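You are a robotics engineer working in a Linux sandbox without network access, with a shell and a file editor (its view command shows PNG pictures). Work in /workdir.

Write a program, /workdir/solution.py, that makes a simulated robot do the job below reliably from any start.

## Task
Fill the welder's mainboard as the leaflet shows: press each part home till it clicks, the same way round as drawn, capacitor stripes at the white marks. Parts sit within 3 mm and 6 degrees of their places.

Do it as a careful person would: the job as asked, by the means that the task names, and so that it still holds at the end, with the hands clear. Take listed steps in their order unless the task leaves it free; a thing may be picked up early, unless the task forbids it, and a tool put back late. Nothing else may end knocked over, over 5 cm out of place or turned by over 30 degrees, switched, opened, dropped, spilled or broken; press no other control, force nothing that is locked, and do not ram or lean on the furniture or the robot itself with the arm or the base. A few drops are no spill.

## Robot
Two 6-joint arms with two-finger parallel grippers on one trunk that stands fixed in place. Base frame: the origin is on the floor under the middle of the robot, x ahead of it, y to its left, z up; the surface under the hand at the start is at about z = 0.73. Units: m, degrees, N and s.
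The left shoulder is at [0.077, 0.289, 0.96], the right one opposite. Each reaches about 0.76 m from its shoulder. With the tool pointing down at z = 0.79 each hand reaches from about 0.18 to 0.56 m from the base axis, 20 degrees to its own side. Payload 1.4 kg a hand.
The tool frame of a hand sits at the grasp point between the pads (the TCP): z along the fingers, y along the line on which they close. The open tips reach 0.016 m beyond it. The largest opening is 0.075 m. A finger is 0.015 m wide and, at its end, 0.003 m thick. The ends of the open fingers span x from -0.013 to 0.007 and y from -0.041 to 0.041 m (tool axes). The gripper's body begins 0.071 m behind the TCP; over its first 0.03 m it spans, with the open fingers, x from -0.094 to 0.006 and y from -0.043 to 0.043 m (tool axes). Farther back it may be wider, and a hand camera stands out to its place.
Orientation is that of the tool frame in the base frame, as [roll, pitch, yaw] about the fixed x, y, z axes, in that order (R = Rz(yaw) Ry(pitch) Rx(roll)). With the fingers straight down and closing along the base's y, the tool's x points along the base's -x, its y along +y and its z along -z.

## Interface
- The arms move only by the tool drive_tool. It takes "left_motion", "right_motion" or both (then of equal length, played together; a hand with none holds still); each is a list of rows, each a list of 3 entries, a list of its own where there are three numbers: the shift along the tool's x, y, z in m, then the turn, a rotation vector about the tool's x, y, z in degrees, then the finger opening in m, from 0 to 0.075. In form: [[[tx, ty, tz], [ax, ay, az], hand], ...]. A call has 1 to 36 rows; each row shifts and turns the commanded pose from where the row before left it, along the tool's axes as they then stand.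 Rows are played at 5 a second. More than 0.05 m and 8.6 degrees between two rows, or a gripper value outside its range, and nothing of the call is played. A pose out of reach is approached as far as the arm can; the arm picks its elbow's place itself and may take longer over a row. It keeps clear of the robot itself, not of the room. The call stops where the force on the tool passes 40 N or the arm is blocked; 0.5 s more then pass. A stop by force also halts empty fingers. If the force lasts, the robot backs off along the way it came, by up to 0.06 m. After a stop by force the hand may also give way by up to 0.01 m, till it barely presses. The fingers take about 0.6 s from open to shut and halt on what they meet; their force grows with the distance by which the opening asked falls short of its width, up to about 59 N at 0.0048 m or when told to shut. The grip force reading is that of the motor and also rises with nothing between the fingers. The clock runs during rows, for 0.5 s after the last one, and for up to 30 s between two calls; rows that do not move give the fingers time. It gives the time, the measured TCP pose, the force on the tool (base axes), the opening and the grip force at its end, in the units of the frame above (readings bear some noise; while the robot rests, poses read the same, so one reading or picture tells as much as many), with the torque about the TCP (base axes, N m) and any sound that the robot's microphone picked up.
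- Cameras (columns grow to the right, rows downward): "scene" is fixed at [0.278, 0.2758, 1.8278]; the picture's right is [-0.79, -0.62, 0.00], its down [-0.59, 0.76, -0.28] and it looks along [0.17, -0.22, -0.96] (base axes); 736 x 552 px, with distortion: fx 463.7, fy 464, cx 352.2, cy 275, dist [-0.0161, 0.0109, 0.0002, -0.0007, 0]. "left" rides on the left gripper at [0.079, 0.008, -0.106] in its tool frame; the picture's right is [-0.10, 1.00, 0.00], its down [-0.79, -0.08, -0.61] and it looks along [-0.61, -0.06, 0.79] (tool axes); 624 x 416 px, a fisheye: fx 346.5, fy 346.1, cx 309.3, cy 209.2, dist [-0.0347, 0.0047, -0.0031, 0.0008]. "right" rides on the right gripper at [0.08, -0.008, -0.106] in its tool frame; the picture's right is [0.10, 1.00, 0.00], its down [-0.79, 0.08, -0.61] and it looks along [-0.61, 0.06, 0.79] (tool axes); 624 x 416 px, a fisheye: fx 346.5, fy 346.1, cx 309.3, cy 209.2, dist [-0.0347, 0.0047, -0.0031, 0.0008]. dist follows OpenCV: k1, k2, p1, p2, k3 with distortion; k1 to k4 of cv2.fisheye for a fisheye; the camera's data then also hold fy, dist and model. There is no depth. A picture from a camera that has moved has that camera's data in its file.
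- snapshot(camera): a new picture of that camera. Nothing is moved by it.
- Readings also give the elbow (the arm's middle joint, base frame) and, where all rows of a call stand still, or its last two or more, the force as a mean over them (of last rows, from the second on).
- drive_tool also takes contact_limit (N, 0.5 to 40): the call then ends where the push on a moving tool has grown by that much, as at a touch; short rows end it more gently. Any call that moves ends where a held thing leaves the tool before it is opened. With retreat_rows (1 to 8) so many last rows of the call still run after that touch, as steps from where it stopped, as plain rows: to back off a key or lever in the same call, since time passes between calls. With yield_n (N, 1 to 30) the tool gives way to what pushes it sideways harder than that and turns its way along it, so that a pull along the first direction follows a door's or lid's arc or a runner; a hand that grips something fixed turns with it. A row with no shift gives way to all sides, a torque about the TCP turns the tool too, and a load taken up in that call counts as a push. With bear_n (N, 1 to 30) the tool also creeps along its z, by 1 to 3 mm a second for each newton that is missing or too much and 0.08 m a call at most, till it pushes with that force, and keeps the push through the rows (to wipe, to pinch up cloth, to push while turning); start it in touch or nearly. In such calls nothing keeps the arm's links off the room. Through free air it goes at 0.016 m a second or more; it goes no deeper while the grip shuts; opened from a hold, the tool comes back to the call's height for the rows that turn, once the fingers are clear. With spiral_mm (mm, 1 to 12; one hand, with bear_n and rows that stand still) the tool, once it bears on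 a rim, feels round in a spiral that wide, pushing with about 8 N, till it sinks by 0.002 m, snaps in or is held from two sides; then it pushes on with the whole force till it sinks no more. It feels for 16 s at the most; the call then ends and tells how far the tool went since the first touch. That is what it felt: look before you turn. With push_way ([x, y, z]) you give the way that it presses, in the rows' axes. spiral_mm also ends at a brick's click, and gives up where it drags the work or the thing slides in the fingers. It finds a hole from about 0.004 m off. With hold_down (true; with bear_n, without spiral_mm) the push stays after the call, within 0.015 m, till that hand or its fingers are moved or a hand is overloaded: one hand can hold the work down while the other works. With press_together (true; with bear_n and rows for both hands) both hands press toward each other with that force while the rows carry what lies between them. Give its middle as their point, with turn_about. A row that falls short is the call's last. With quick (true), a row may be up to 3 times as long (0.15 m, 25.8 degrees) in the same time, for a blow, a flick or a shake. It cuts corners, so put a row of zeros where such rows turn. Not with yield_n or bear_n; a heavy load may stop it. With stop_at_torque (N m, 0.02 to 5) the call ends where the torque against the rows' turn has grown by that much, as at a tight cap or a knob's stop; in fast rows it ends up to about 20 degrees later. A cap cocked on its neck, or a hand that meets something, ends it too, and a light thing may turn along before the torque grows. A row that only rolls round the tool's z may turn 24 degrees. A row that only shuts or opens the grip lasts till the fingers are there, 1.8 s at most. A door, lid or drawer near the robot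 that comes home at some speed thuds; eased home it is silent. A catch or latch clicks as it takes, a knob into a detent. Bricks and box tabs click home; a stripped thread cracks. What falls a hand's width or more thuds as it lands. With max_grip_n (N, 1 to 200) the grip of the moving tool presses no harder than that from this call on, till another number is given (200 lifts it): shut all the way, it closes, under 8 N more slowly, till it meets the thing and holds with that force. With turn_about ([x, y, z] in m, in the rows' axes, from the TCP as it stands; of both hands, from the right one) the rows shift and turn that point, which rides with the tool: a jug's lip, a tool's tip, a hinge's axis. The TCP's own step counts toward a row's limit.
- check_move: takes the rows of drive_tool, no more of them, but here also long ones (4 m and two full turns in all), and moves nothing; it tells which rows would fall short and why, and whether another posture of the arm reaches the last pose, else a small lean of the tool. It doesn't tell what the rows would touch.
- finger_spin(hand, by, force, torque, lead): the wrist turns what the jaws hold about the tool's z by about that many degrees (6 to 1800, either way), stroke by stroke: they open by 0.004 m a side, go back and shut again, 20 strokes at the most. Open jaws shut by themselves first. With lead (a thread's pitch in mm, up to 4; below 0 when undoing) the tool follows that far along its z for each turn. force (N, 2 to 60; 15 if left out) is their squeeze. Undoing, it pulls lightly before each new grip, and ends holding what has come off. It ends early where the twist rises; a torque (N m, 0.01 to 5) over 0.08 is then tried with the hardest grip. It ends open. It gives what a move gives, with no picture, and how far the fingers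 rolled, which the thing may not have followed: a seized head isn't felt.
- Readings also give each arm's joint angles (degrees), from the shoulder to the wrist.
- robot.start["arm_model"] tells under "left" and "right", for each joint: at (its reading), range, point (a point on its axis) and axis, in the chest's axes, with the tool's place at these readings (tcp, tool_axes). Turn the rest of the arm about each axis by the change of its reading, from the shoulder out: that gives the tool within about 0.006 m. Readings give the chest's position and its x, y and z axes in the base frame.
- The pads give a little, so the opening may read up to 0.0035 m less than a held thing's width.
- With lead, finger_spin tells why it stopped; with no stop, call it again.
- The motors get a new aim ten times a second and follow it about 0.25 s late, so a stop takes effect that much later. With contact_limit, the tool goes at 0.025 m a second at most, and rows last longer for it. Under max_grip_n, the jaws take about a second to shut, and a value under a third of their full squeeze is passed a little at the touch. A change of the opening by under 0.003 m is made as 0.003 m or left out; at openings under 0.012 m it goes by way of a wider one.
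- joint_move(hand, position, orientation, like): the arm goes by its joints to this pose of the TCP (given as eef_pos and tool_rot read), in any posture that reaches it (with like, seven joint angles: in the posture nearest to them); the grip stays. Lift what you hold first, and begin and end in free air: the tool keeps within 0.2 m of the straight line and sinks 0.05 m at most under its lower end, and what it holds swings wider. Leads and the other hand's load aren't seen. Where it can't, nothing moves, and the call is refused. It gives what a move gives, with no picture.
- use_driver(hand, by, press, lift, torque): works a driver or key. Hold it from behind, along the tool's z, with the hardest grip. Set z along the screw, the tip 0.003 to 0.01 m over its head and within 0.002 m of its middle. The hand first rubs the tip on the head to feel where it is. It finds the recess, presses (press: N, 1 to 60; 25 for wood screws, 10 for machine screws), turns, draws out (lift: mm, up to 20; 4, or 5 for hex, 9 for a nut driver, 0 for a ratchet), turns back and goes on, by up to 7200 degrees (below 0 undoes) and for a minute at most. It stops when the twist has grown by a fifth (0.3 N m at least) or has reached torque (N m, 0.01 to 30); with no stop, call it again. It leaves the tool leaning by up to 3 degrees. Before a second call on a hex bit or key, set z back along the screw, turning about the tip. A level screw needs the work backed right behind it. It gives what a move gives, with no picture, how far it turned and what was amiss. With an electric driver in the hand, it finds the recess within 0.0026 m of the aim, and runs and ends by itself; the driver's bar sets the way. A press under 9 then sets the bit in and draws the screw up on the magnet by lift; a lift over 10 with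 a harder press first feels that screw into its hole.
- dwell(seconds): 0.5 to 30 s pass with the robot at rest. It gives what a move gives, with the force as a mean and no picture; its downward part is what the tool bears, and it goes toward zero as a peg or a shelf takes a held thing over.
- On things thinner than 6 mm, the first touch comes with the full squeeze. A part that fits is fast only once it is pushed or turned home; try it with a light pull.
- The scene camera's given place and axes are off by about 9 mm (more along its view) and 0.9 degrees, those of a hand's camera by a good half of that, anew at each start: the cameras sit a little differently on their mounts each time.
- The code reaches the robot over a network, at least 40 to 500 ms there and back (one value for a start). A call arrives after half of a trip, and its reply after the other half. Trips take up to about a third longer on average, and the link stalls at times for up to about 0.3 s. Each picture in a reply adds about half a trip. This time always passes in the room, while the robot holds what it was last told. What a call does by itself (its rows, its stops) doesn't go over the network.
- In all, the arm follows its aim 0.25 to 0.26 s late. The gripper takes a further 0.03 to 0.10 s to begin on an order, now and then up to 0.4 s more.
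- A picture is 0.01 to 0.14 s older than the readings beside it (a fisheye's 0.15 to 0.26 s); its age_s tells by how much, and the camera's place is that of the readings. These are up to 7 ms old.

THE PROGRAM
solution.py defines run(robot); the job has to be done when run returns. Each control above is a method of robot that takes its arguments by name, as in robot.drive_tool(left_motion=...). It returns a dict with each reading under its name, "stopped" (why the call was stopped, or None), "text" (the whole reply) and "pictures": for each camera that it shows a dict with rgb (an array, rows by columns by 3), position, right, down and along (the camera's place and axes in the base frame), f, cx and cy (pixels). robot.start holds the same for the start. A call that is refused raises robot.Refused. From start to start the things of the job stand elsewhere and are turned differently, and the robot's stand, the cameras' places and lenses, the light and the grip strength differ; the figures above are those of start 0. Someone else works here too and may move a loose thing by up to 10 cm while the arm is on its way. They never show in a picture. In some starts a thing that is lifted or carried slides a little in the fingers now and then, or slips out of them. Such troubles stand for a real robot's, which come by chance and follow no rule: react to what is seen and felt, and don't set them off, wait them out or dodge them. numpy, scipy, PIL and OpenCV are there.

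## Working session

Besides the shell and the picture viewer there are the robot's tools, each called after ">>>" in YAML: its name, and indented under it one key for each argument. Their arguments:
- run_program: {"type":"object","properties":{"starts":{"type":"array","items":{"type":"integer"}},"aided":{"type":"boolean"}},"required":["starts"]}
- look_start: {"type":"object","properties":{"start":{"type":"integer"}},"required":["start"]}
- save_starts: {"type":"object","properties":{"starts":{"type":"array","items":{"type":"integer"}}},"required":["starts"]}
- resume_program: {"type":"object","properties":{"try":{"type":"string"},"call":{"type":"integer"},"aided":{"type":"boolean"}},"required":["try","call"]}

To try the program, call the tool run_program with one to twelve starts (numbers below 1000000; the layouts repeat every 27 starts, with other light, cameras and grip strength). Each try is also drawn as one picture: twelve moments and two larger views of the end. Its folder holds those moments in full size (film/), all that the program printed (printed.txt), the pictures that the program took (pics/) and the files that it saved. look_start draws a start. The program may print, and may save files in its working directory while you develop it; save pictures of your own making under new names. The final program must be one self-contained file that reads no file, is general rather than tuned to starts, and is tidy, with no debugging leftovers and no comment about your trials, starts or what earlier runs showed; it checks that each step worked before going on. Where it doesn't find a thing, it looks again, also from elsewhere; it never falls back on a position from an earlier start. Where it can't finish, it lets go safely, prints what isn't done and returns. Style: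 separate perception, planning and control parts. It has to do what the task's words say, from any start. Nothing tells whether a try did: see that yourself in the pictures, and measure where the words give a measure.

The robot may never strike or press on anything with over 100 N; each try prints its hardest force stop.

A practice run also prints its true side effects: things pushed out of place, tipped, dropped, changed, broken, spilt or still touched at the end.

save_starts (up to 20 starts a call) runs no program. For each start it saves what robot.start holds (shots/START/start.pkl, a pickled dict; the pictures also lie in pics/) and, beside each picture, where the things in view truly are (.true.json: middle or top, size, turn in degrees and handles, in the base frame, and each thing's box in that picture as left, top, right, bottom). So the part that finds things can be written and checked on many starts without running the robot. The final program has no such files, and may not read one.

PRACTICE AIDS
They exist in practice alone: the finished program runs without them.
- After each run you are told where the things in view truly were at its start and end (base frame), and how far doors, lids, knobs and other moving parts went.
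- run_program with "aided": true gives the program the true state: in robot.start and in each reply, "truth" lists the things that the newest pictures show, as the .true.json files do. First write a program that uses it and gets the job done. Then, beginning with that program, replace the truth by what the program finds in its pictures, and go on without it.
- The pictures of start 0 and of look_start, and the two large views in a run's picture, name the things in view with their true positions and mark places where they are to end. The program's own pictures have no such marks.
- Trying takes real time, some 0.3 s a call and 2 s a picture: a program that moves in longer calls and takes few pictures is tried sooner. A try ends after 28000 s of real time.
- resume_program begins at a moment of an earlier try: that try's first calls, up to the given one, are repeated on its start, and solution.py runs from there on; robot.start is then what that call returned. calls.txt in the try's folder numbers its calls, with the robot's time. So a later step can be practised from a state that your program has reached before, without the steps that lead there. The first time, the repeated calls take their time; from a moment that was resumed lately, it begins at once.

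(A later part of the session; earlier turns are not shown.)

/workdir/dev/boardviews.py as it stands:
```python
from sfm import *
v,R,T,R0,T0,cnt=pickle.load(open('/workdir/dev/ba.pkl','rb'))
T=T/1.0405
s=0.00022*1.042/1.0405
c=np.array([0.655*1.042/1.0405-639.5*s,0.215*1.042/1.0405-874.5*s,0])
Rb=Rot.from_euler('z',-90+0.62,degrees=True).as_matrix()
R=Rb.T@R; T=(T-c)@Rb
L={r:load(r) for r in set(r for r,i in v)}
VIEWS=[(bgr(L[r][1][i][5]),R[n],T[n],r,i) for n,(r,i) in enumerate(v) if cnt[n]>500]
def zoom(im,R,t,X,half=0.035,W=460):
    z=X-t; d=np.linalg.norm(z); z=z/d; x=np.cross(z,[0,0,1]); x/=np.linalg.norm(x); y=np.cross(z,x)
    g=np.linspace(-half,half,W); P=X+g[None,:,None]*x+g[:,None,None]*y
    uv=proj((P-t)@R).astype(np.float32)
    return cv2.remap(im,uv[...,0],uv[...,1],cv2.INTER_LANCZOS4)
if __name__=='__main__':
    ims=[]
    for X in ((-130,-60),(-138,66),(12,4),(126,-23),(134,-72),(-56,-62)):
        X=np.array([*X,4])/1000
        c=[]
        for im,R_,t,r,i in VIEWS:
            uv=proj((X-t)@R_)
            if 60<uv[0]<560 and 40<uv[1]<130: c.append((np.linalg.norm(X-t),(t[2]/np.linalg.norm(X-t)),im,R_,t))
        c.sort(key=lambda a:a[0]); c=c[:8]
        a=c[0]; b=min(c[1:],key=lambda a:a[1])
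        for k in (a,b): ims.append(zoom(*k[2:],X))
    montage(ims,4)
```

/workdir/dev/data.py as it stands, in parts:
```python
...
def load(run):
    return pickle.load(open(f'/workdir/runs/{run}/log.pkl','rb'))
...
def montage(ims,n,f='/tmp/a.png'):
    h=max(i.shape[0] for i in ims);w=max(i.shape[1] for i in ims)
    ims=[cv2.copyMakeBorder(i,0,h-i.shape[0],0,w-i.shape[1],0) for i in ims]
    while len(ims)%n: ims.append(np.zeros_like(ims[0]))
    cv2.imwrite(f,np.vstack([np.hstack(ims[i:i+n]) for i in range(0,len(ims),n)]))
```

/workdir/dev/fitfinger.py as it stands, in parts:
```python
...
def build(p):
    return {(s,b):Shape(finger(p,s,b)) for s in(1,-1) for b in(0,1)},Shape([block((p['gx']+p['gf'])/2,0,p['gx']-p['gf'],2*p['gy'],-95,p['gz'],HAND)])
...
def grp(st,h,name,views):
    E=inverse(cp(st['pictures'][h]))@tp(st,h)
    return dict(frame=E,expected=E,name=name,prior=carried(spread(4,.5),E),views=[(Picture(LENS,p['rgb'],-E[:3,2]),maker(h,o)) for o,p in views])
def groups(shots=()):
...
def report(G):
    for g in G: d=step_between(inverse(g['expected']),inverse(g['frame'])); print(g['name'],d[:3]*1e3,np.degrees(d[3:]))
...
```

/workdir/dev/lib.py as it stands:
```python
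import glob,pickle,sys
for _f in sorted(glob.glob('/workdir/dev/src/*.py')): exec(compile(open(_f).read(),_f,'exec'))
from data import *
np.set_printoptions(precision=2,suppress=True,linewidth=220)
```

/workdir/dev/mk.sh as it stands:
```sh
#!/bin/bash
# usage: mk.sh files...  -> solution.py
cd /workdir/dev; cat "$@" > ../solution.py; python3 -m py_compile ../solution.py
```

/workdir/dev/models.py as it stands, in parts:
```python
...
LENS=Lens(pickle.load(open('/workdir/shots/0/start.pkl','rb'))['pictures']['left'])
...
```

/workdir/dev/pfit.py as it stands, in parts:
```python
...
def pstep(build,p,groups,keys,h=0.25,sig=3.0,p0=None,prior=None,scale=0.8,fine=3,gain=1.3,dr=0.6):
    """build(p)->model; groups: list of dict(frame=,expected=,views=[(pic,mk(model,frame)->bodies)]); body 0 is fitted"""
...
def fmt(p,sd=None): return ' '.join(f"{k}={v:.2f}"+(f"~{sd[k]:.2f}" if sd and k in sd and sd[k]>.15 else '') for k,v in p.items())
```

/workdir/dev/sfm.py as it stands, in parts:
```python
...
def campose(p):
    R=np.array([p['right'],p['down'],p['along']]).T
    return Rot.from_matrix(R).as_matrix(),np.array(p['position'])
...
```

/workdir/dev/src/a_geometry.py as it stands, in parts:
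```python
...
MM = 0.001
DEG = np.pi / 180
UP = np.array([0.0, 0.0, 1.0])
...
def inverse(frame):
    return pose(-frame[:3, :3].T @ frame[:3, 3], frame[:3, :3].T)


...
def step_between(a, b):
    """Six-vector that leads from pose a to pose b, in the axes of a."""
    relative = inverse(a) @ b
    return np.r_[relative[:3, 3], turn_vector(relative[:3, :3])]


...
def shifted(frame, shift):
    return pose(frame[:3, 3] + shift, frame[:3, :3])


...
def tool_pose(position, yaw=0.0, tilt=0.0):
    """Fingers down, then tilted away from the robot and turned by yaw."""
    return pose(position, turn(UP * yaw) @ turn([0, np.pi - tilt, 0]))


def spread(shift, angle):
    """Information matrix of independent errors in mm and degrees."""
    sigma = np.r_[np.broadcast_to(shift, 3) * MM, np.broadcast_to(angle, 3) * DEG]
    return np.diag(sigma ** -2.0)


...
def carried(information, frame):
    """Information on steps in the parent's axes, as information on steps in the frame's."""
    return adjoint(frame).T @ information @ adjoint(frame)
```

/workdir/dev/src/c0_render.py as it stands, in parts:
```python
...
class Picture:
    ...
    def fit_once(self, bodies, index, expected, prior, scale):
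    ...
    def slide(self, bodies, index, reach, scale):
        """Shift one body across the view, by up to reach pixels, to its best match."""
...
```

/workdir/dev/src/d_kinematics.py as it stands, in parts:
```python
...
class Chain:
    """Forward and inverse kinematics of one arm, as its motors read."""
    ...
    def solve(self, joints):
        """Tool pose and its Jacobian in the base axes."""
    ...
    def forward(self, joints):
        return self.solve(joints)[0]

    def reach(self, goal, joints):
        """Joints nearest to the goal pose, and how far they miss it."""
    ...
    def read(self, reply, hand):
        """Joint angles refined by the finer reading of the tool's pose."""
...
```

View /tmp/a.png

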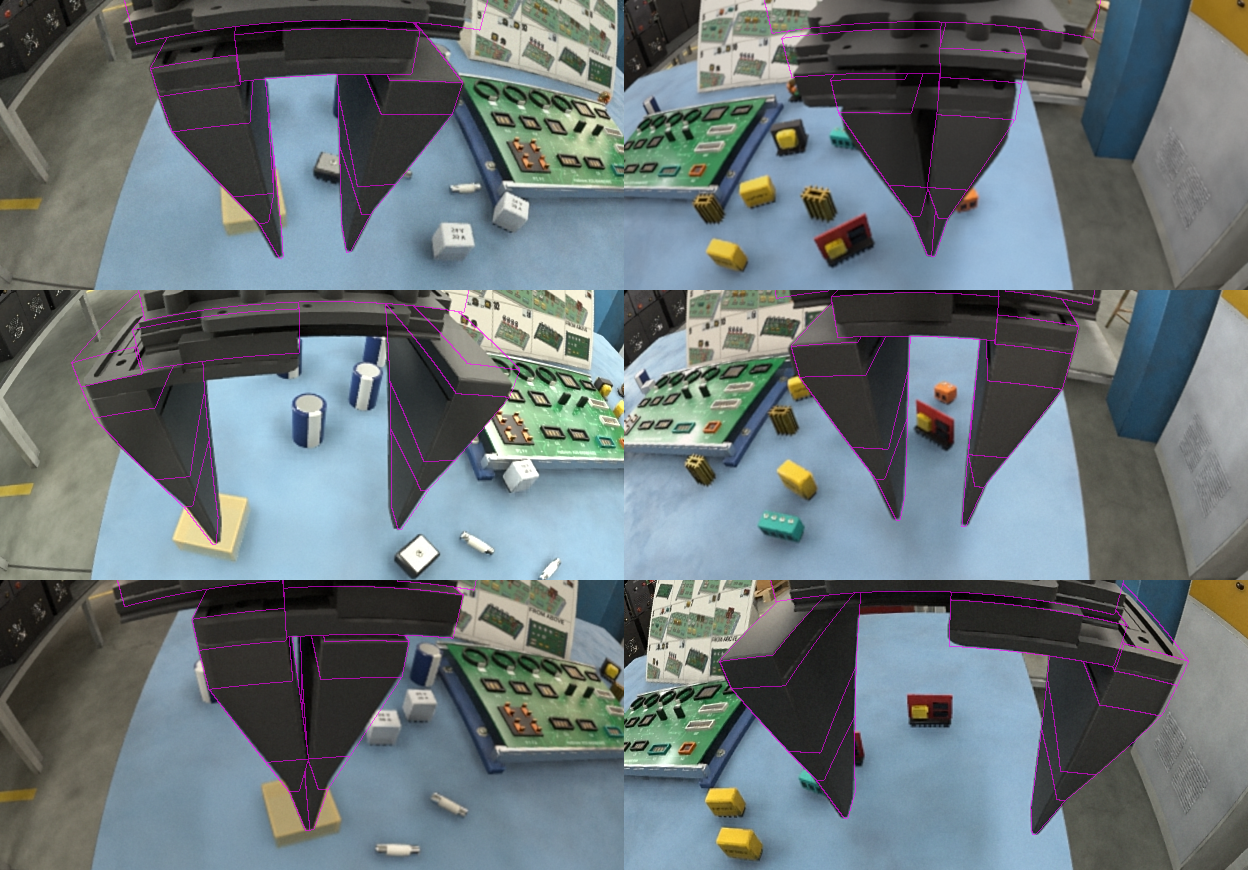

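```bash
cd /workdir/dev; cat > ff2.py <<'E'
from fitfinger import *
P,FR=pickle.load(open('fingerP.pkl','rb')); M=build(P)
G=groups(range(20)); D=[]
for n,g in enumerate(G):
    best=None
    for z in (0,6):
        pic,mk=g['views'][0]; b=mk(M,shifted(g['expected'],(0,0,-z*MM))); pic.slide(b,0,24,3)
        pr=carried(spread(10,.5),g['expected'])
        for sc in (6,4,4,3,3,2,2,1.5,1,1):
            f=pic.fit_once(b,0,g['expected'],pr,sc); b[0].frame=f.frame
        if best is None or f.likeness>best.likeness: best=f
    f=best; g['frame']=f.frame; d=step_between(inverse(g['expected']),inverse(f.frame)); D.append(np.r_[d[:3]*1e3,np.degrees(d[3:]),f.likeness])
    if n<12: print(g['name'],D[-1])
D=np.array(D)[6:]
for k in(0,1): print(D[k::2].mean(0),D[k::2].std(0))
print(np.sort(D[:,6]))
pickle.dump([g['frame'] for g in G],open('fingerFR.pkl','wb'))
E
OMP_NUM_THREADS=1 python3 ff2.py; python3 errfit.py | tail -20
```

```text
('007_start0', 'left') [-0.49  4.27  6.51  0.79 -0.39  0.18  0.75]
('007_start0', 'right') [-2.75  8.02 -9.68  0.99 -0.26  0.6   0.72]
('007_start2', 'left') [ 1.39  1.53 -4.36  0.54 -1.49 -0.09  0.78]
('007_start2', 'right') [-3.12 -7.24  3.41 -0.26  0.04 -0.19  0.73]
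('007_start5', 'left') [-1.75  0.05 10.21  0.01 -0.19  0.08  0.77]
('007_start5', 'right') [-0.54  1.45  6.47  0.96  0.34 -0.28  0.73]
(0, 'left') [-0.09  4.1   6.43  0.72 -0.55  0.3   0.71]
(0, 'right') [-2.7   8.16 -9.81  1.1  -0.32  0.63  0.68]
(1, 'left') [-3.47 -1.29 11.89  0.62  0.16  0.19  0.68]
(1, 'right') [-6.79  3.15 -2.79  0.66  0.03  0.42  0.71]
(2, 'left') [ 0.27  1.92 -4.22  0.76 -1.08 -0.18  0.74]
(2, 'right') [-3.06 -7.35  3.47 -0.35  0.01 -0.16  0.71]
[ 0.24  1.57  2.35  0.54 -0.16 -0.02  0.76] [2.39 2.3  5.98 0.35 0.45 0.31 0.06]
[-0.74  0.71  0.74  0.52  0.24  0.05  0.74] [2.97 3.72 4.54 0.43 0.46 0.33 0.04]
[0.63 0.66 0.66 0.68 0.68 0.7  0.7  0.71 0.71 0.71 0.71 0.71 0.71 0.72 0.73 0.74 0.74 0.74 0.74 0.75 0.75 0.76 0.76 0.76 0.76 0.76 0.76 0.76 0.78 0.78 0.78 0.79 0.79 0.8  0.8  0.82 0.83 0.84 0.84 0.85]
 [ -1.14   0.13   0.22  -0.01   0.29   1.69  -1.09  -5.08  -5.91  -0.56   0.04   0.83]
 [ -0.66   0.2   -0.04   1.37   1.32  -0.57   3.52  -1.08  -9.42  -0.19   0.04   0.35]
 [  1.57   0.22  -0.35  -1.76   1.24  -1.24  -2.76   0.43   0.09  -0.26   0.57   0.7 ]] 
flex [0. 0. 0. 0. 0. 0.] bl [0. 0. 0. 0. 0. 0.] board [ 17.41   3.57   0.15  19.19 -10.17  -1.81  16.61   6.25   0.48]
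(1, 1, 0) rms [0.61 0.74 0.61 0.14 0.11 0.19] scale 0.045144979397710644 z 0.7622485250549502
[[ -1.34   0.49  -0.43   1.12  -0.75   1.15  -7.54  -2.92   0.73   0.23   0.42  -0.68]
 [  0.36  -0.07   0.15  -1.8   -0.74   0.6    0.87  -2.3  -14.04  -0.32   0.23   1.63]
 [  1.63   0.06  -0.4   -2.35   2.49  -0.83  -4.3   -3.01   8.03  -0.27   0.04   0.59]
 [ -1.16   0.1   -0.01   0.04   0.14   0.99  -0.4   -3.55  -4.75  -0.4   -0.03   1.62]
 [ -0.68   0.15  -0.28   1.44   1.35  -0.59   4.25  -1.12  -8.35  -0.18   0.05   0.29]
 [  1.64   0.16  -0.58  -1.7    1.19  -0.35  -2.56  -1.33   1.34  -0.18   0.56  -0.11]] 
flex [-0.   -0.    0.03  0.5   0.54 -1.79] bl [0. 0. 0. 0. 0. 0.] board [ 17.37   3.3    0.12  19.41 -10.47  -1.87  16.71   6.76   0.51]
(1, 1, 1) rms [0.35 0.35 0.58 0.12 0.07 0.09] scale 0.039416579203971895 z 0.7615305698385639
[[ -1.41  -0.23   0.04   1.22  -0.82   1.11  -6.94  -2.91   1.52   0.21   0.35  -0.69]
 [  0.37  -0.73   0.56  -1.62  -0.83   0.71   1.12  -2.09 -13.2   -0.33   0.08   1.47]
 [  1.6   -0.66   0.22  -2.33   2.41  -0.1   -4.77  -2.17   8.71  -0.22  -0.1    1.43]
 [ -1.24  -0.42   0.29   0.12   0.09   0.9    0.1   -3.49  -4.95  -0.4   -0.13   1.73]
 [ -0.74  -0.25  -0.01   1.43   1.4   -0.52   4.97  -0.36  -9.24  -0.07   0.     0.51]
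 [  1.6   -0.36  -0.13  -1.64   1.1   -0.11  -2.44  -1.28   1.01  -0.2    0.37  -0.25]] 
flex [-0.    0.05 -0.02  0.46  0.15 -1.01] bl [-0.22 -0.07 -0.01 -0.05 -0.12 -0.05] board [ 14.35   3.87   0.18  16.74 -10.86  -1.94  13.79   6.84   0.41]
```

```bash
cd /workdir/dev; sed -i 's/carried(spread(4,.5),E)/carried(spread((2.8,2.8,5.5),.35),E)/' fitfinger.py; cat > ff3.py <<'E'
from fitfinger import *
P0=dict(P); P,_=pickle.load(open('fingerP.pkl','rb')); P.update(i1=.3,i2=1.5)
G=groups(range(20))
for g,f in zip(G,pickle.load(open('fingerFR.pkl','rb'))): g['frame']=f
G=G[:6]+G[12:34]
keys=[k for k in P if k not in('z0','z2','gf','x0','bt','bf','i1','i2')]
for sc in (3,2,2,2,1.5,1.5,1.5,1.5,1,1,1,1):
    t=time.time(); P,sd,c=pstep(build,P,G,keys,h=sc*.3,sig=4,p0=P0,prior=1,scale=sc,fine=1 if sc>1.3 else 2,dr=.3*sc,gain=1.4); print(sc,round(c,3),round(time.time()-t),flush=True)
print(fmt(P,sd)); report(G[:6])
D=np.array([step_between(inverse(g['expected']),inverse(g['frame'])) for g in G])*np.repeat([1e3,57.3],3); print(D.mean(0),D.std(0))
pickle.dump((P,[g['frame'] for g in G]),open('fingerP2.pkl','wb'))
E
(OMP_NUM_THREADS=1 python3 ff3.py > ff3.txt 2>&1 &); cat partzoom.py; cat > /tmp/v.py <<'E'
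import sys; sys.path.insert(0,'/workdir/dev')
from models import *
for run in('006_start0','006_start1','006_start4'):
    st,L=load(run); print(run,[(i,h[0],str(t)[:7]) for i,(h,t,*_) in enumerate(L) if 'board' not in str(t)[:5]])
print(L[-1][4]['truth'][:3])
E
python3 /tmp/v.py
```

```text
from boardviews import *
names=['bus capacitor','auxiliary transformer','mains choke','plug-in relay','diode bridge','clip-on heat sink','gate driver card','board fuse','fuse cover']
ims=[]
for nm in names:
    c=[]
    for r in L:
        for h,tag,p,Rc,rep,pic in L[r][1]:
            R_,t=campose(pic)
            for th in rep['truth']:
                if th['name']!=nm or th['tilt']>5: continue
                X=np.array(th['centre']); uv=proj((X-t)@R_); d=np.linalg.norm(X-t)
                if 60<uv[0]<560 and 50<uv[1]<165 : c.append((d,(t[2]-X[2])/d,bgr(pic),R_,t,X))
    c.sort(key=lambda a:a[0])
    a=c[0]; b=min(c[1:12],key=lambda a:a[1])
    for k in (a,b): ims.append(zoom(*k[2:],half=0.042,W=330))
montage(ims,6)
006_start0 [(20, 'l', 'bus cap'), (21, 'l', 'bus cap'), (22, 'l', 'plug-in'), (23, 'l', 'plug-in'), (24, 'l', 'diode b'), (25, 'l', 'diode b'), (28, 'l', 'fuse co'), (29, 'l', 'fuse co'), (50, 'r', 'auxilia'), (51, 'r', 'auxilia'), (52, 'r', 'mains c'), (53, 'r', 'clip-on'), (54, 'r', 'clip-on'), (55, 'r', 'gate dr'), (56, 'r', 'gate dr'), (57, 'r', 'misc'), (58, 'r', 'misc'), (59, 'r', 'misc'), (60, 'r', 'misc'), (61, 'r', 'misc')]
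006_start1 [(20, 'l', 'bus cap'), (21, 'l', 'bus cap'), (22, 'l', 'plug-in'), (23, 'l', 'plug-in'), (24, 'l', 'diode b'), (25, 'l', 'diode b'), (28, 'l', 'fuse co'), (29, 'l', 'fuse co'), (50, 'r', 'auxilia'), (51, 'r', 'auxilia'), (52, 'r', 'mains c'), (53, 'r', 'mains c'), (54, 'r', 'clip-on'), (55, 'r', 'clip-on'), (56, 'r', 'gate dr'), (57, 'r', 'gate dr'), (58, 'r', 'misc'), (59, 'r', 'misc'), (60, 'r', 'misc'), (61, 'r', 'misc'), (62, 'r', 'misc')]
006_start4 [(20, 'l', 'bus cap'), (21, 'l', 'bus cap'), (22, 'l', 'plug-in'), (23, 'l', 'plug-in'), (24, 'l', 'diode b'), (25, 'l', 'diode b'), (28, 'l', 'fuse co'), (29, 'l', 'fuse co'), (50, 'r', 'auxilia'), (51, 'r', 'auxilia'), (52, 'r', 'mains c'), (53, 'r', 'mains c'), (54, 'r', 'clip-on'), (55, 'r', 'clip-on'), (56, 'r', 'gate dr'), (57, 'r', 'gate dr'), (58, 'r', 'misc'), (59, 'r', 'misc'), (60, 'r', 'misc'), (61, 'r', 'misc'), (62, 'r', 'misc')]
[{'name': 'bus capacitor', 'centre': [0.573, 0.232, 0.755], 'size': [0.035, 0.035, 0.05], 'yaw': -79.0, 'tilt': 0, 'foot_top_z': [0.73, 0.78]}, {'name': 'bus capacitor', 'centre': [0.654, 0.267, 0.755], 'size': [0.035, 0.035, 0.05], 'yaw': -65.0, 'tilt': 0, 'foot_top_z': [0.73, 0.78]}, {'name': 'bus capacitor', 'centre': [0.541, 0.399, 0.755], 'size': [0.035, 0.035, 0.05], 'yaw': -92.0, 'tilt': 0, 'foot_top_z': [0.73, 0.78]}]
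```

```bash
cd /workdir/dev; python3 partzoom.py
```

```text
(no output)
```

View /tmp/a.png

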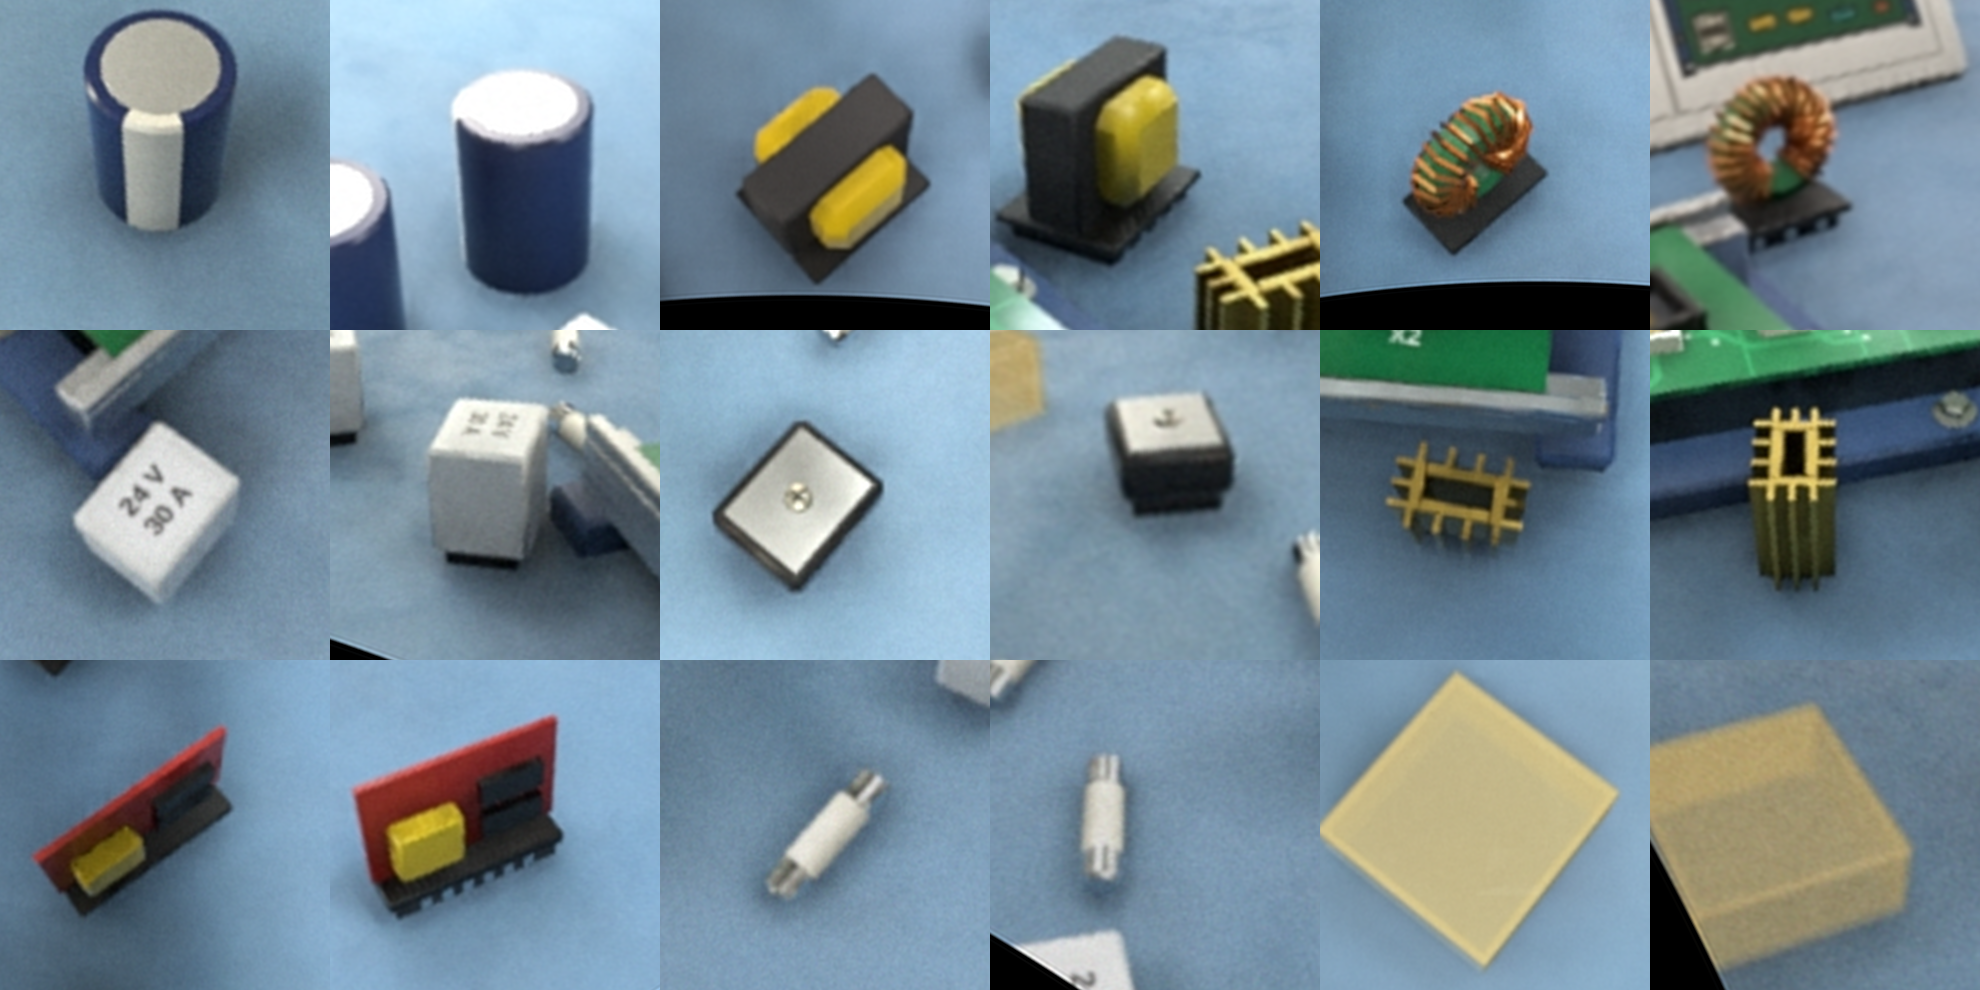

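```bash
cd /workdir/dev; cat > /tmp/v.py <<'E'
import sys; sys.path.insert(0,'/workdir/dev')
from boardviews import *
from models import LENS
res={'teal':[],'orange':[],'yellow':[]}
rng={'teal':((78,110,60),(95,255,255)),'orange':((6,150,120),(15,255,255)),'yellow':((20,150,90),(30,255,255))}
for r in L:
    for i,(h,tag,p,Rc,rep,pic) in enumerate(L[r][1]):
        if h!='right' or i<50: continue
        R_,t=campose(pic); im=bgr(pic); hsv=cv2.cvtColor(im,cv2.COLOR_BGR2HSV)
        for k,(a,b) in rng.items():
            n,lab,st,ce=cv2.connectedComponentsWithStats(cv2.inRange(hsv,a,b))
            for j in range(1,n):
                if st[j,4]>500 and st[j,4]>.5*st[j,2]*st[j,3] and 50<ce[j,1]<170 and 50<ce[j,0]<570:
                    d=R_@LENS.ray(ce[j]); X=t+d*(.745-t[2])/d[2]
                    if abs(X[1])<.2 and X[0]>.43: continue
                    res[k].append((np.linalg.norm(X-t),-d[2],im,R_,t,X))
ims=[]
for k,c in res.items():
    c.sort(key=lambda a:a[0]); c=c[:14]; c=c[:2]+sorted(c[2:],key=lambda a:a[1])[:3]
    ims+=[zoom(*x[2:],half=0.036,W=330) for x in c]
montage(ims,5)
E
python3 /tmp/v.py
```

```text
(no output)
```

View /tmp/a.png

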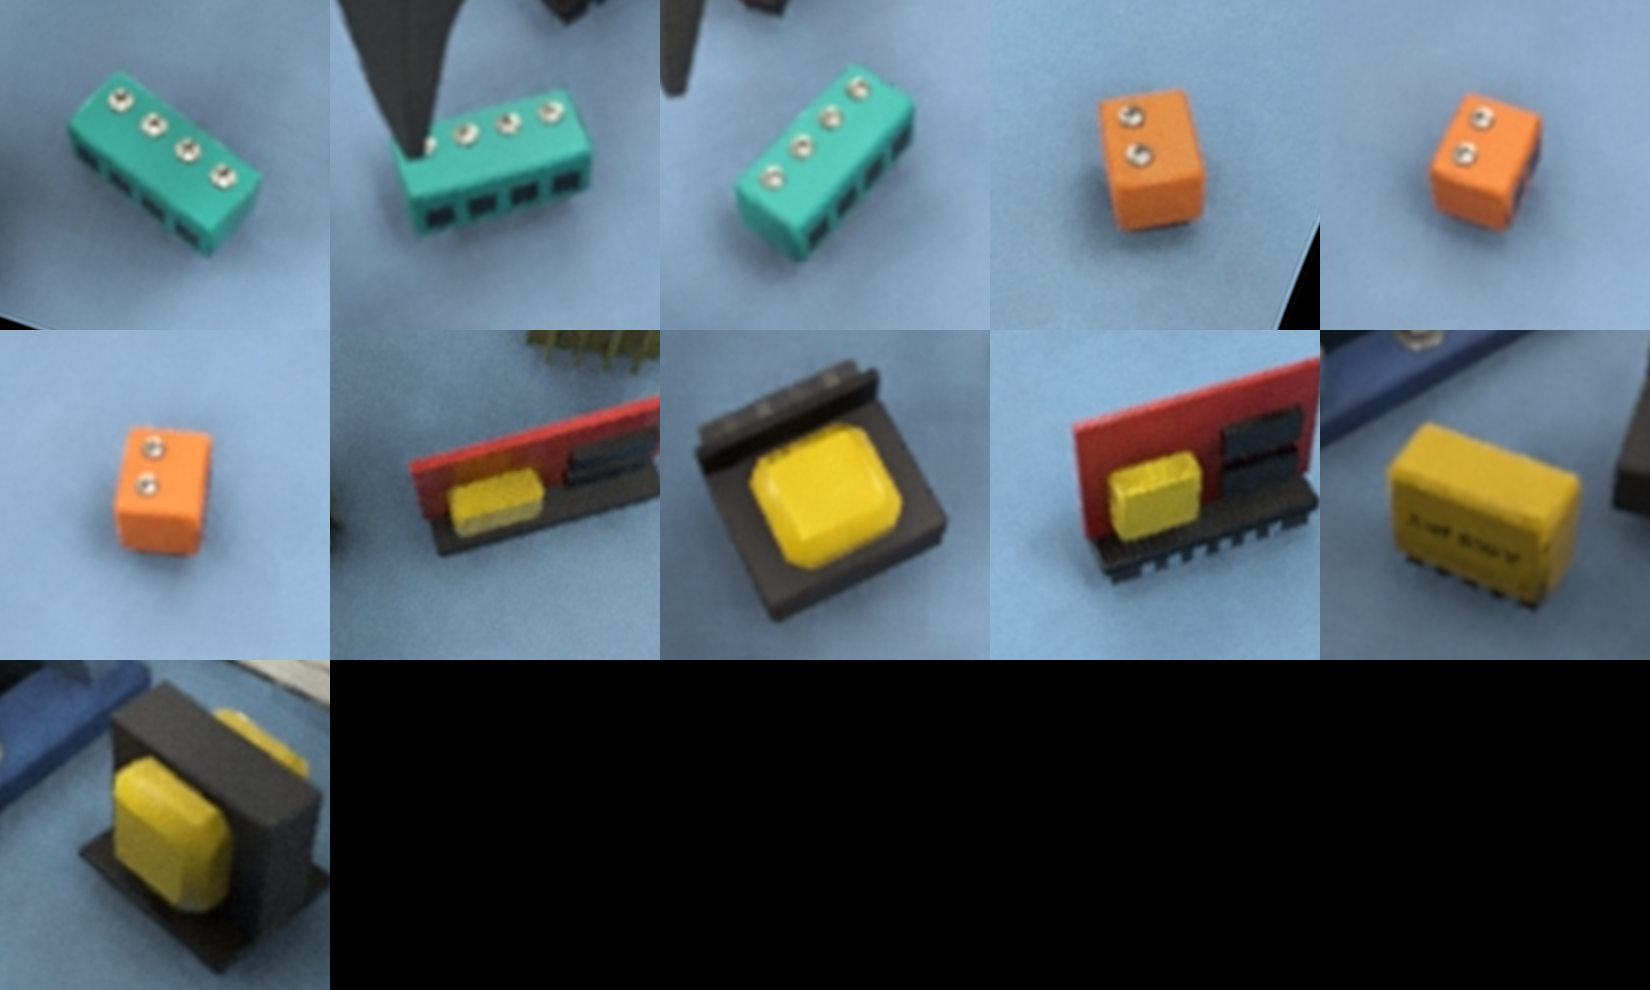

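```bash
cd /workdir/dev; cat ff3.txt; cat > /tmp/v.py <<'E'
import sys; sys.path.insert(0,'/workdir/dev')
from models import *
for run in ('007_start0','007_start2','007_start5'):
    st,PI,logs=load(run); ch=Chain(st,'left'); E=[];T=[];Q=[]
    for l in logs['left']:
        tag,cmd,q,r=l[:4]
        if 'out of reach' in r['text']: break
        J=ch.solve(q)[1]; tau=J.T@np.r_[r['left_force'],r['left_ft_torque']]
        E.append(cmd-q);T.append(tau);Q.append(q)
    E=np.array(E);T=np.array(T); print(run,len(E))
    for j in range(6):
        A=np.c_[E[:,j],np.ones(len(E))]; k=np.linalg.lstsq(A,T[:,j],rcond=None)[0]; print('  ',j,k,'resid Nm %.3f deg %.3f'%((A@k-T[:,j]).std(),np.degrees((A@k-T[:,j]).std()/abs(k[0]))))
print(r['text'])
print({round(t['foot_top_z'][0],3) for s in range(20) for t in __import__('json').load(open(glob.glob(f'/workdir/shots/{s}/pics/*scene.true.json')[0])).get('things',[])} if 0 else open(glob.glob(f'/workdir/shots/7/pics/*scene*true.json')[0]).read()[:600])
E
python3 /tmp/v.py
```

```text
3 1.11 35
007_start0 79
   0 [-32.5   -0.01] resid Nm 0.380 deg 0.670
   1 [14.19  0.22] resid Nm 1.113 deg 4.493
   2 [-115.47   -0.05] resid Nm 1.201 deg 0.596
   3 [42.24  0.32] resid Nm 1.854 deg 2.515
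   4 [-2.21 -0.01] resid Nm 0.157 deg 4.054
   5 [-1.32 -0.01] resid Nm 0.166 deg 7.184
007_start2 79
   0 [-30.6    0.07] resid Nm 0.400 deg 0.750
   1 [14.47  0.23] resid Nm 0.927 deg 3.673
   2 [-145.15    0.32] resid Nm 1.158 deg 0.457
   3 [62.55  0.29] resid Nm 1.630 deg 1.493
   4 [-1.43 -0.07] resid Nm 0.164 deg 6.565
   5 [-3.53  0.02] resid Nm 0.171 deg 2.774
007_start5 78
   0 [-54.57   0.03] resid Nm 0.367 deg 0.385
   1 [8.76 0.22] resid Nm 1.050 deg 6.864
   2 [-113.22    0.12] resid Nm 1.109 deg 0.561
   3 [56.66  0.18] resid Nm 1.439 deg 1.455
   4 [-2.31 -0.05] resid Nm 0.172 deg 4.275
   5 [-4.95  0.02] resid Nm 0.166 deg 1.927
clock: 172.1
left_eef_pos: [0.2652, 0.3003, 0.7446]
left_tool_rot: [179.9, -1.2, 179.9]
left_force: [0.6, -0.1, 10.7]
left_ft_torque: [-0.02, 0.07, -0.08]
left_opening: 0.0
left_finger_force: 41.3
left_joint angles: [0.0, 23.7, 0.0, 139.6, 17.8, 90.1, -0.1]
left_elbow: [0.186, 0.3, 1.202]
left hand out of reach, approached as far as the arm can: row 1 (row 1: the arm would meet the robot's body; short by 0.004 m and 1.0 degrees)
right_eef_pos: [0.2832, -0.4498, 0.9003]
right_tool_rot: [179.8, 1.2, -179.4]
right_force: [-1.7, 0.0, 0.6]
right_ft_torque: [0.01, -0.09, 0.05]
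right_opening: 0.0747
right_finger_force: 0.0
right_joint angles: [-29.6, 9.2, 0.0, 112.8, 57.0, 89.2, -30.2]
right_elbow: [0.1139, -0.331, 1.221]
left joints allow a turn about the tool's z of: [130.0, -120.0]
chest position: [-0.0, -0.0001, 0.9601]
chest axes: [[1.0, 0.0, 0.0001], [0.0, 1.0, 0.0001], [-0.0001, -0.0001, 1.0]]
{"time_s": 0.0, "things": [{"name": "bus capacitor", "centre": [0.564, 0.273, 0.755], "size": [0.035, 0.035, 0.05], "yaw": -72.0, "tilt": 0, "foot_top_z": [0.73, 0.78], "box": [265, 182, 286, 208]}, {"name": "bus capacitor", "centre": [0.619, 0.34, 0.755], "size": [0.035, 0.035, 0.05], "yaw": -83.0, "tilt": 0, "foot_top_z": [0.73, 0.78], "box": [246, 148, 267, 174]}, {"name": "bus capacitor", "centre": [0.524, 0.391, 0.755], "size": [0.035, 0.035, 0.05], "yaw": -85.0, "tilt": 0, "foot_top_z": [0.73, 0.78], "box": [203, 180, 226, 205]}, {"name": "bus capacitor", "centre": [0.572, 0.447, 0.755],
```

```bash
cd /workdir/dev; cat > /tmp/v.py <<'E'
import sys; sys.path.insert(0,'/workdir/dev')
from models import *
for run in ('007_start0','007_start2','007_start5'):
    st,PI,logs=load(run); ch=Chain(st,'left'); D=[]
    for l in logs['left']:
        tag,cmd,q,r=l[:4]
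        if 'out of reach' in r['text']: break
        D.append((cmd-q,ch.solve(q)[1],np.array(r['left_force']),np.array(r['left_ft_torque']),tag))
    F=np.concatenate([d[2] for d in D]); T=np.concatenate([d[3] for d in D]); print(run,'std',F.std(),T.std())
    def fit(name,M,y):
        A=np.vstack([M(d[1])*d[0] for d in D]); k=np.linalg.lstsq(A,y,rcond=None)[0]; print('  ',name,k,'res %.3f'%(A@k-y).std())
    fit('F full',lambda J:np.linalg.inv(J.T)[:3],F); fit('F pinv',lambda J:np.linalg.pinv(J[:3].T),F)
    fit('T full',lambda J:np.linalg.inv(J.T)[3:],T); fit('T pinv',lambda J:np.linalg.pinv(J[3:].T),T)
for d in D[16:42]: print(d[4],np.degrees(d[0]),d[2],d[3])
E
python3 /tmp/v.py
```

```text
007_start0 std 5.285390890884757 0.07410539285810633
   F full [-35.09 -31.16 -26.38   4.54  -0.79  -7.18] res 1.703
   F pinv [ -17.18  -41.9  -198.18   -3.16  -11.3  -175.56] res 2.631
   T full [ 5.26 -0.17 -0.06 -1.72 -3.75 -4.63] res 0.031
   T pinv [  2.53  -1.17   0.7  -10.11  -5.56  -8.19] res 0.031
007_start2 std 5.19912731979064 0.08093042591603179
   F full [-36.02 -28.53 -27.68   2.94 -15.33  -0.79] res 2.107
   F pinv [ -42.85  -35.64 -244.69    0.17   -7.03  -55.59] res 2.661
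   T full [ 5.21 -0.03 -0.19 -1.86 -4.42 -4.33] res 0.038
   T pinv [  0.38  -0.9    2.78 -10.23  -6.23  -8.04] res 0.036
007_start5 std 4.863268442117696 0.08059072210705327
   F full [-53.36 -26.47 -25.     1.49  -8.18  -4.79] res 1.951
   F pinv [ -69.9   -31.87 -178.47   20.37    1.16 -100.49] res 2.396
   T full [ 1.9   0.32  0.18 -2.24 -3.88 -4.64] res 0.039
   T pinv [  3.32   0.33  -0.03 -13.3   -5.53  -7.93] res 0.038
backlash [0.32 1.36 0.47 0.79 0.83 0.78] [-4.8  2.9 -1.2] [-0.13 -0.06 -0.09]
backlash [0.49 1.52 0.68 0.97 0.91 1.  ] [-2.9  1.8  0.9] [-0.08 -0.08 -0.07]
backlash [0.38 1.14 0.89 0.56 0.94 0.98] [-3.9  2.   0.3] [-0.17 -0.1  -0.11]
backlash [0.43 1.47 1.18 0.82 0.84 0.7 ] [-0.3  1.6  1.8] [-0.12 -0.04 -0.09]
backlash [0.09 0.09 0.01 0.02 0.09 0.1 ] [-0.1  0.3  0.5] [-0.05  0.01  0.01]
backlash [-0.03 -1.34  0.01 -0.7  -0.45 -0.43] [ 5.9 -2.4  0.5] [0.04 0.08 0.05]
backlash [-0.08 -2.16 -0.18 -1.04 -0.71 -0.6 ] [ 0.6 -0.1 -2.6] [0.09 0.02 0.08]
backlash [-0.2  -2.3  -0.25 -1.22 -0.88 -0.73] [ 1.  -1.5 -2.5] [0.11 0.07 0.04]
backlash [-0.34 -2.34 -0.4  -1.35 -1.03 -0.57] [ 1.5 -1.8 -3. ] [0.1  0.04 0.07]
backlash [-0.49 -2.13 -0.26 -1.22 -1.04 -0.79] [ 5.3 -3.6 -0.4] [0.12 0.1  0.06]
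backlash [-0.37 -2.32 -0.06 -1.44 -0.88 -0.96] [-1.5 -0.5 -2.8] [0.07 0.02 0.1 ]
backlash [-0.37 -2.67  0.09 -1.76 -0.84 -0.78] [-1.  -0.6 -3.5] [0.07 0.03 0.12]
pre [-0.31  0.29  0.3  -1.3   1.26  0.85] [0.1 0.2 1.5] [ 0.01  0.17 -0.1 ]
pre [-0.3   1.87  0.25 -1.04  1.14  0.74] [-2.9  0.6  1.7] [-0.01  0.12 -0.1 ]
pre [ 0.19  1.86 -2.2   1.11  0.81 -0.6 ] [-9.6  6.3 -1.7] [-0.13  0.    0.01]
pre [-0.24  1.63 -1.    1.02 -1.07  0.72] [-8.5  4.5  1. ] [ 0.08 -0.07 -0.01]
servo [-0.41 -2.45  1.06  0.67 -1.   -0.71] [ 5.9 -4.7 -1.8] [-0.03 -0.16  0.09]
servo [-0.41 -2.45  1.08 -1.43 -1.02 -0.75] [ 6.6 -4.  -1.7] [0.1  0.06 0.07]
servo [-0.39 -2.41  1.03 -1.41 -1.   -0.74] [ 6.9 -5.1 -0.7] [0.04 0.07 0.07]
servo [ 0.07 -2.28  0.42 -1.02  0.73  0.75] [12.7 -5.8  0.1] [-0.02  0.15 -0.07]
servo [-0.2   1.69 -1.51 -0.54 -1.01  0.66] [-6.6  3.  -0.1] [0.14 0.04 0.02]
servo [-0.    1.61 -1.14  1.21 -0.9   0.64] [-11.    5.6  -0.6] [ 0.04 -0.1   0.  ]
servo [-0.17  1.9  -1.73  1.63  0.7  -0.64] [-11.5   6.9  -2.2] [-0.14 -0.09  0.03]
servo [-0.02  1.69 -1.01  1.11 -0.9  -0.66] [-10.8   5.7  -1.5] [ 0.   -0.11  0.09]
servo [-0.15 -2.35  0.67 -1.07  0.68 -0.56] [10.1 -5.6 -0.7] [-0.03  0.12  0.02]
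servo [ 0.1   1.74 -1.1   1.45 -0.89  0.74] [-11.    5.8  -0.3] [ 0.05 -0.12 -0.02]
```

```bash
cd /workdir/dev; cat > /tmp/v.py <<'E'
import sys; sys.path.insert(0,'/workdir/dev')
from models import *
from scipy.optimize import least_squares
for run in ('007_start0','007_start2','007_start5'):
    st,PI,logs=load(run); ch=Chain(st,'left'); D=[]
    for l in logs['left']:
        tag,cmd,q,r=l[:4]
        if 'out of reach' in r['text']: break
        D.append((cmd-q,ch.solve(q)[1],np.array(r['left_force']),np.array(r['left_ft_torque']),tag))
    def res(x):
        o=[]
        for e,J,F,T,_ in D:
            w=-np.linalg.solve(J@J.T+np.diag(np.repeat(np.exp(x[6:8]),3)),J@(x[:6]*e)); o+=list((w[:3]-F)/.4)+list((w[3:]-T)/.025)
        return np.array(o)
    r=least_squares(res,[80,80,80,10,10,10,-6,-3]); print(r.x[:6],np.exp(r.x[6:])*1000,r.fun.reshape(-1,6).std(0))
    def res(x):
        o=[]
        for e,J,F,T,_ in D:
            t=x[:6]*e; f=-np.linalg.solve(J[:3,:3]@J[:3,:3].T+np.exp(x[6])*np.eye(3),J[:3,:3]@t[:3]); m=-np.linalg.solve(J[3:,3:].T,t[3:]); o+=list((f-F)/.4)+list((m-T)/.025)
        return np.array(o)
    r=least_squares(res,[80,80,80,10,10,10,-6]); print('  split',r.x[:6],np.exp(r.x[6:])*1000,r.fun.reshape(-1,6).std(0))
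E
python3 /tmp/v.py; cat ff3.txt
```

```text
[ 61.2   42.26 185.97   4.01  43.37  82.17] [    0.   14270.18] [8.51 4.92 5.77 1.88 2.58 1.24]
  split [44.43 35.02 77.85  3.64  4.78  4.64] [7.44] [7.83 4.56 8.51 0.99 1.56 1.11]
[ 49.6   36.4  232.22   0.43  43.05  54.73] [    0.   10292.44] [8.71 4.96 5.25 1.78 2.61 1.34]
  split [ 48.1   35.07 179.17   4.02   5.39   4.42] [27.29] [9.14 4.93 6.25 1.15 1.98 1.05]
[ 83.35  33.55 171.26 -17.67  39.04  64.33] [    0.   11389.79] [7.77 4.39 5.25 2.07 3.44 1.3 ]
  split [67.87 32.19 84.81  4.22  4.87  4.66] [9.46] [7.92 4.43 6.95 1.27 1.86 1.14]
3 1.11 35
2 1.033 29
```

```bash
cd /workdir/dev; cat > exp2.py <<'E'
import pickle
LOG=[]
class Both:
    def __init__(s,robot):
        s.robot=robot; s.H=('left','right'); s.ch={h:Chain(robot.start,h) for h in s.H}; s.q={h:s.ch[h].read(robot.start,h) for h in s.H}; s.cmd={h:s.q[h].copy() for h in s.H}; s.open=0.0; s.tag=''
    def note(s,r):
        s.r=r; s.q={h:s.ch[h].read(r,h) for h in s.H}; LOG.append((s.tag,{h:s.cmd[h].copy() for h in s.H},s.q,{a:b for a,b in r.items() if a not in('pictures','truth')}))
    def jump(s,h,T):
        s.cmd[h],e=s.ch[h].reach(T,s.q[h]); assert e<1e-3,e
        s.robot.joint_move(hand=h,position=T[:3,3].tolist(),orientation=Rotation.from_matrix(T[:3,:3]).as_euler('xyz',degrees=True).tolist())
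        s.note(s.robot.dwell(seconds=0.6))
    def send(s,C,**kw):
        for h,cmds in C.items():
            rows=[];T=s.ch[h].forward(s.cmd[h])
            for c in cmds:
                N=s.ch[h].forward(c); d=step_between(T,N); T=N
                rows.append([d[:3].tolist(),np.degrees(d[3:]).tolist(),s.open])
            s.cmd[h]=cmds[-1].copy(); kw[h+'_motion']=rows
        s.note(s.robot.drive_tool(**kw))
    def ramp(s,goal,n,hold=0,**kw): s.send({h:[s.cmd[h]+(g-s.cmd[h])*min(1,(k+1)/n) for k in range(n+hold)] for h,g in goal.items()},**kw)
def run(robot):
    try: body(robot)
    finally: pickle.dump((robot.start,LOG),open('log.pkl','wb'))
def body(robot):
    rng=np.random.default_rng(1); B=Both(robot); H=B.H
    v=int(abs(robot.start['left_eef_pos'][0])*1e4)%2
    T={'left':tool_pose((.59,.13,.86),0,32*DEG) if v else tool_pose((.47,.15,.85),0,10*DEG),'right':tool_pose((.47,-.13,.85),0,10*DEG) if v else tool_pose((.59,-.12,.86),0,32*DEG)}
    for h in H: B.jump(h,T[h])
    q0={h:B.cmd[h].copy() for h in H}; A=np.radians([1.2,3.4,2.6,2.4,2.4,2.4])
    B.tag='pre'; B.ramp({h:q0[h]-A for h in H},8,2)
    B.tag='loop'
    for f in np.r_[np.linspace(-1,1,33)[1:],np.linspace(1,-1,33)[1:]]: B.ramp({h:q0[h]+A*f for h in H},1)
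    band=np.radians([[-.42,-2.4,-1.3,-1.1,-1.0,-.88],[.42,1.7,1.1,1.1,1.0,.88]])
    for name,a,n in (('P1',[.3,.5,.8,.8,.8,.8],3),('P2',[.3,.5,.8,.8,.8,.8],9),('P3',[.7,1.2,1.8,1.8,1.8,1.8],6)):
        for sg in (1,-1):
            a_=np.radians(a)*sg; s1=int(sg>0)
            for i in range(5):
                C={}
                for h in H:
                    g=B.ch[h].reach(shifted(T[h],rng.normal(size=3)*.002),q0[h])[0]
                    back=g-a_+band[1-s1]; edge=g-a_+band[s1]*.8; end=g+band[s1]
                    C[h]=[(B.cmd[h]+back)/2,back,back,back,(back+edge)/2,edge]+[edge+(end-edge)*(k+1)/n for k in range(n)]+[end]
                B.tag=name+'%+d'%sg; B.send(C)
    B.tag='pre'
    B.jump('right',tool_pose((.35,-.35,.9),0,10*DEG))
    h='left'; P=np.array([.50,.07,0]); tl=25*DEG
    B.jump(h,tool_pose(P+UP*.86,0,tl)); ik=lambda z:B.ch[h].reach(tool_pose(P+UP*z,0,tl),B.cmd[h])[0]
    B.ramp({h:ik(.80)},8,1)
    B.tag='down'
    for z in np.arange(.796,.735,-.004):
        B.ramp({h:ik(z)},2)
        if B.r['stopped'] or B.r['left_force'][2]>25: break
    B.tag='up'; B.ramp({h:ik(.81)},6,1)
    B.tag='limit'; B.ramp({h:ik(.74)},8,contact_limit=8)
    B.tag='still'; B.send({h:[B.cmd[h]]*3})
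    B.tag='bear'; B.send({h:[B.cmd[h]]*20},bear_n=20,push_way=(B.ch[h].forward(B.q[h])[:3,:3].T@-UP).tolist())
    B.tag='still'; B.send({h:[B.cmd[h]]*3})
    B.tag='spiral'; B.send({h:[B.cmd[h]]*10},bear_n=20,spiral_mm=5,push_way=(B.ch[h].forward(B.q[h])[:3,:3].T@-UP).tolist())
    B.tag='still'; B.send({h:[B.cmd[h]]*3})
    B.tag='after'; B.ramp({h:ik(.80)},6,2); B.ramp({h:ik(.79)},6,2)
E
./mk.sh src/a_geometry.py src/d_kinematics.py exp2.py; python3 -c "
import pickle
for s in range(6): print(s,int(abs(pickle.load(open(f'/workdir/shots/{s}/start.pkl','rb'))['left_eef_pos'][0])*1e4)%2)"
```

```text
0 0
1 0
2 1
3 1
4 1
5 0
```

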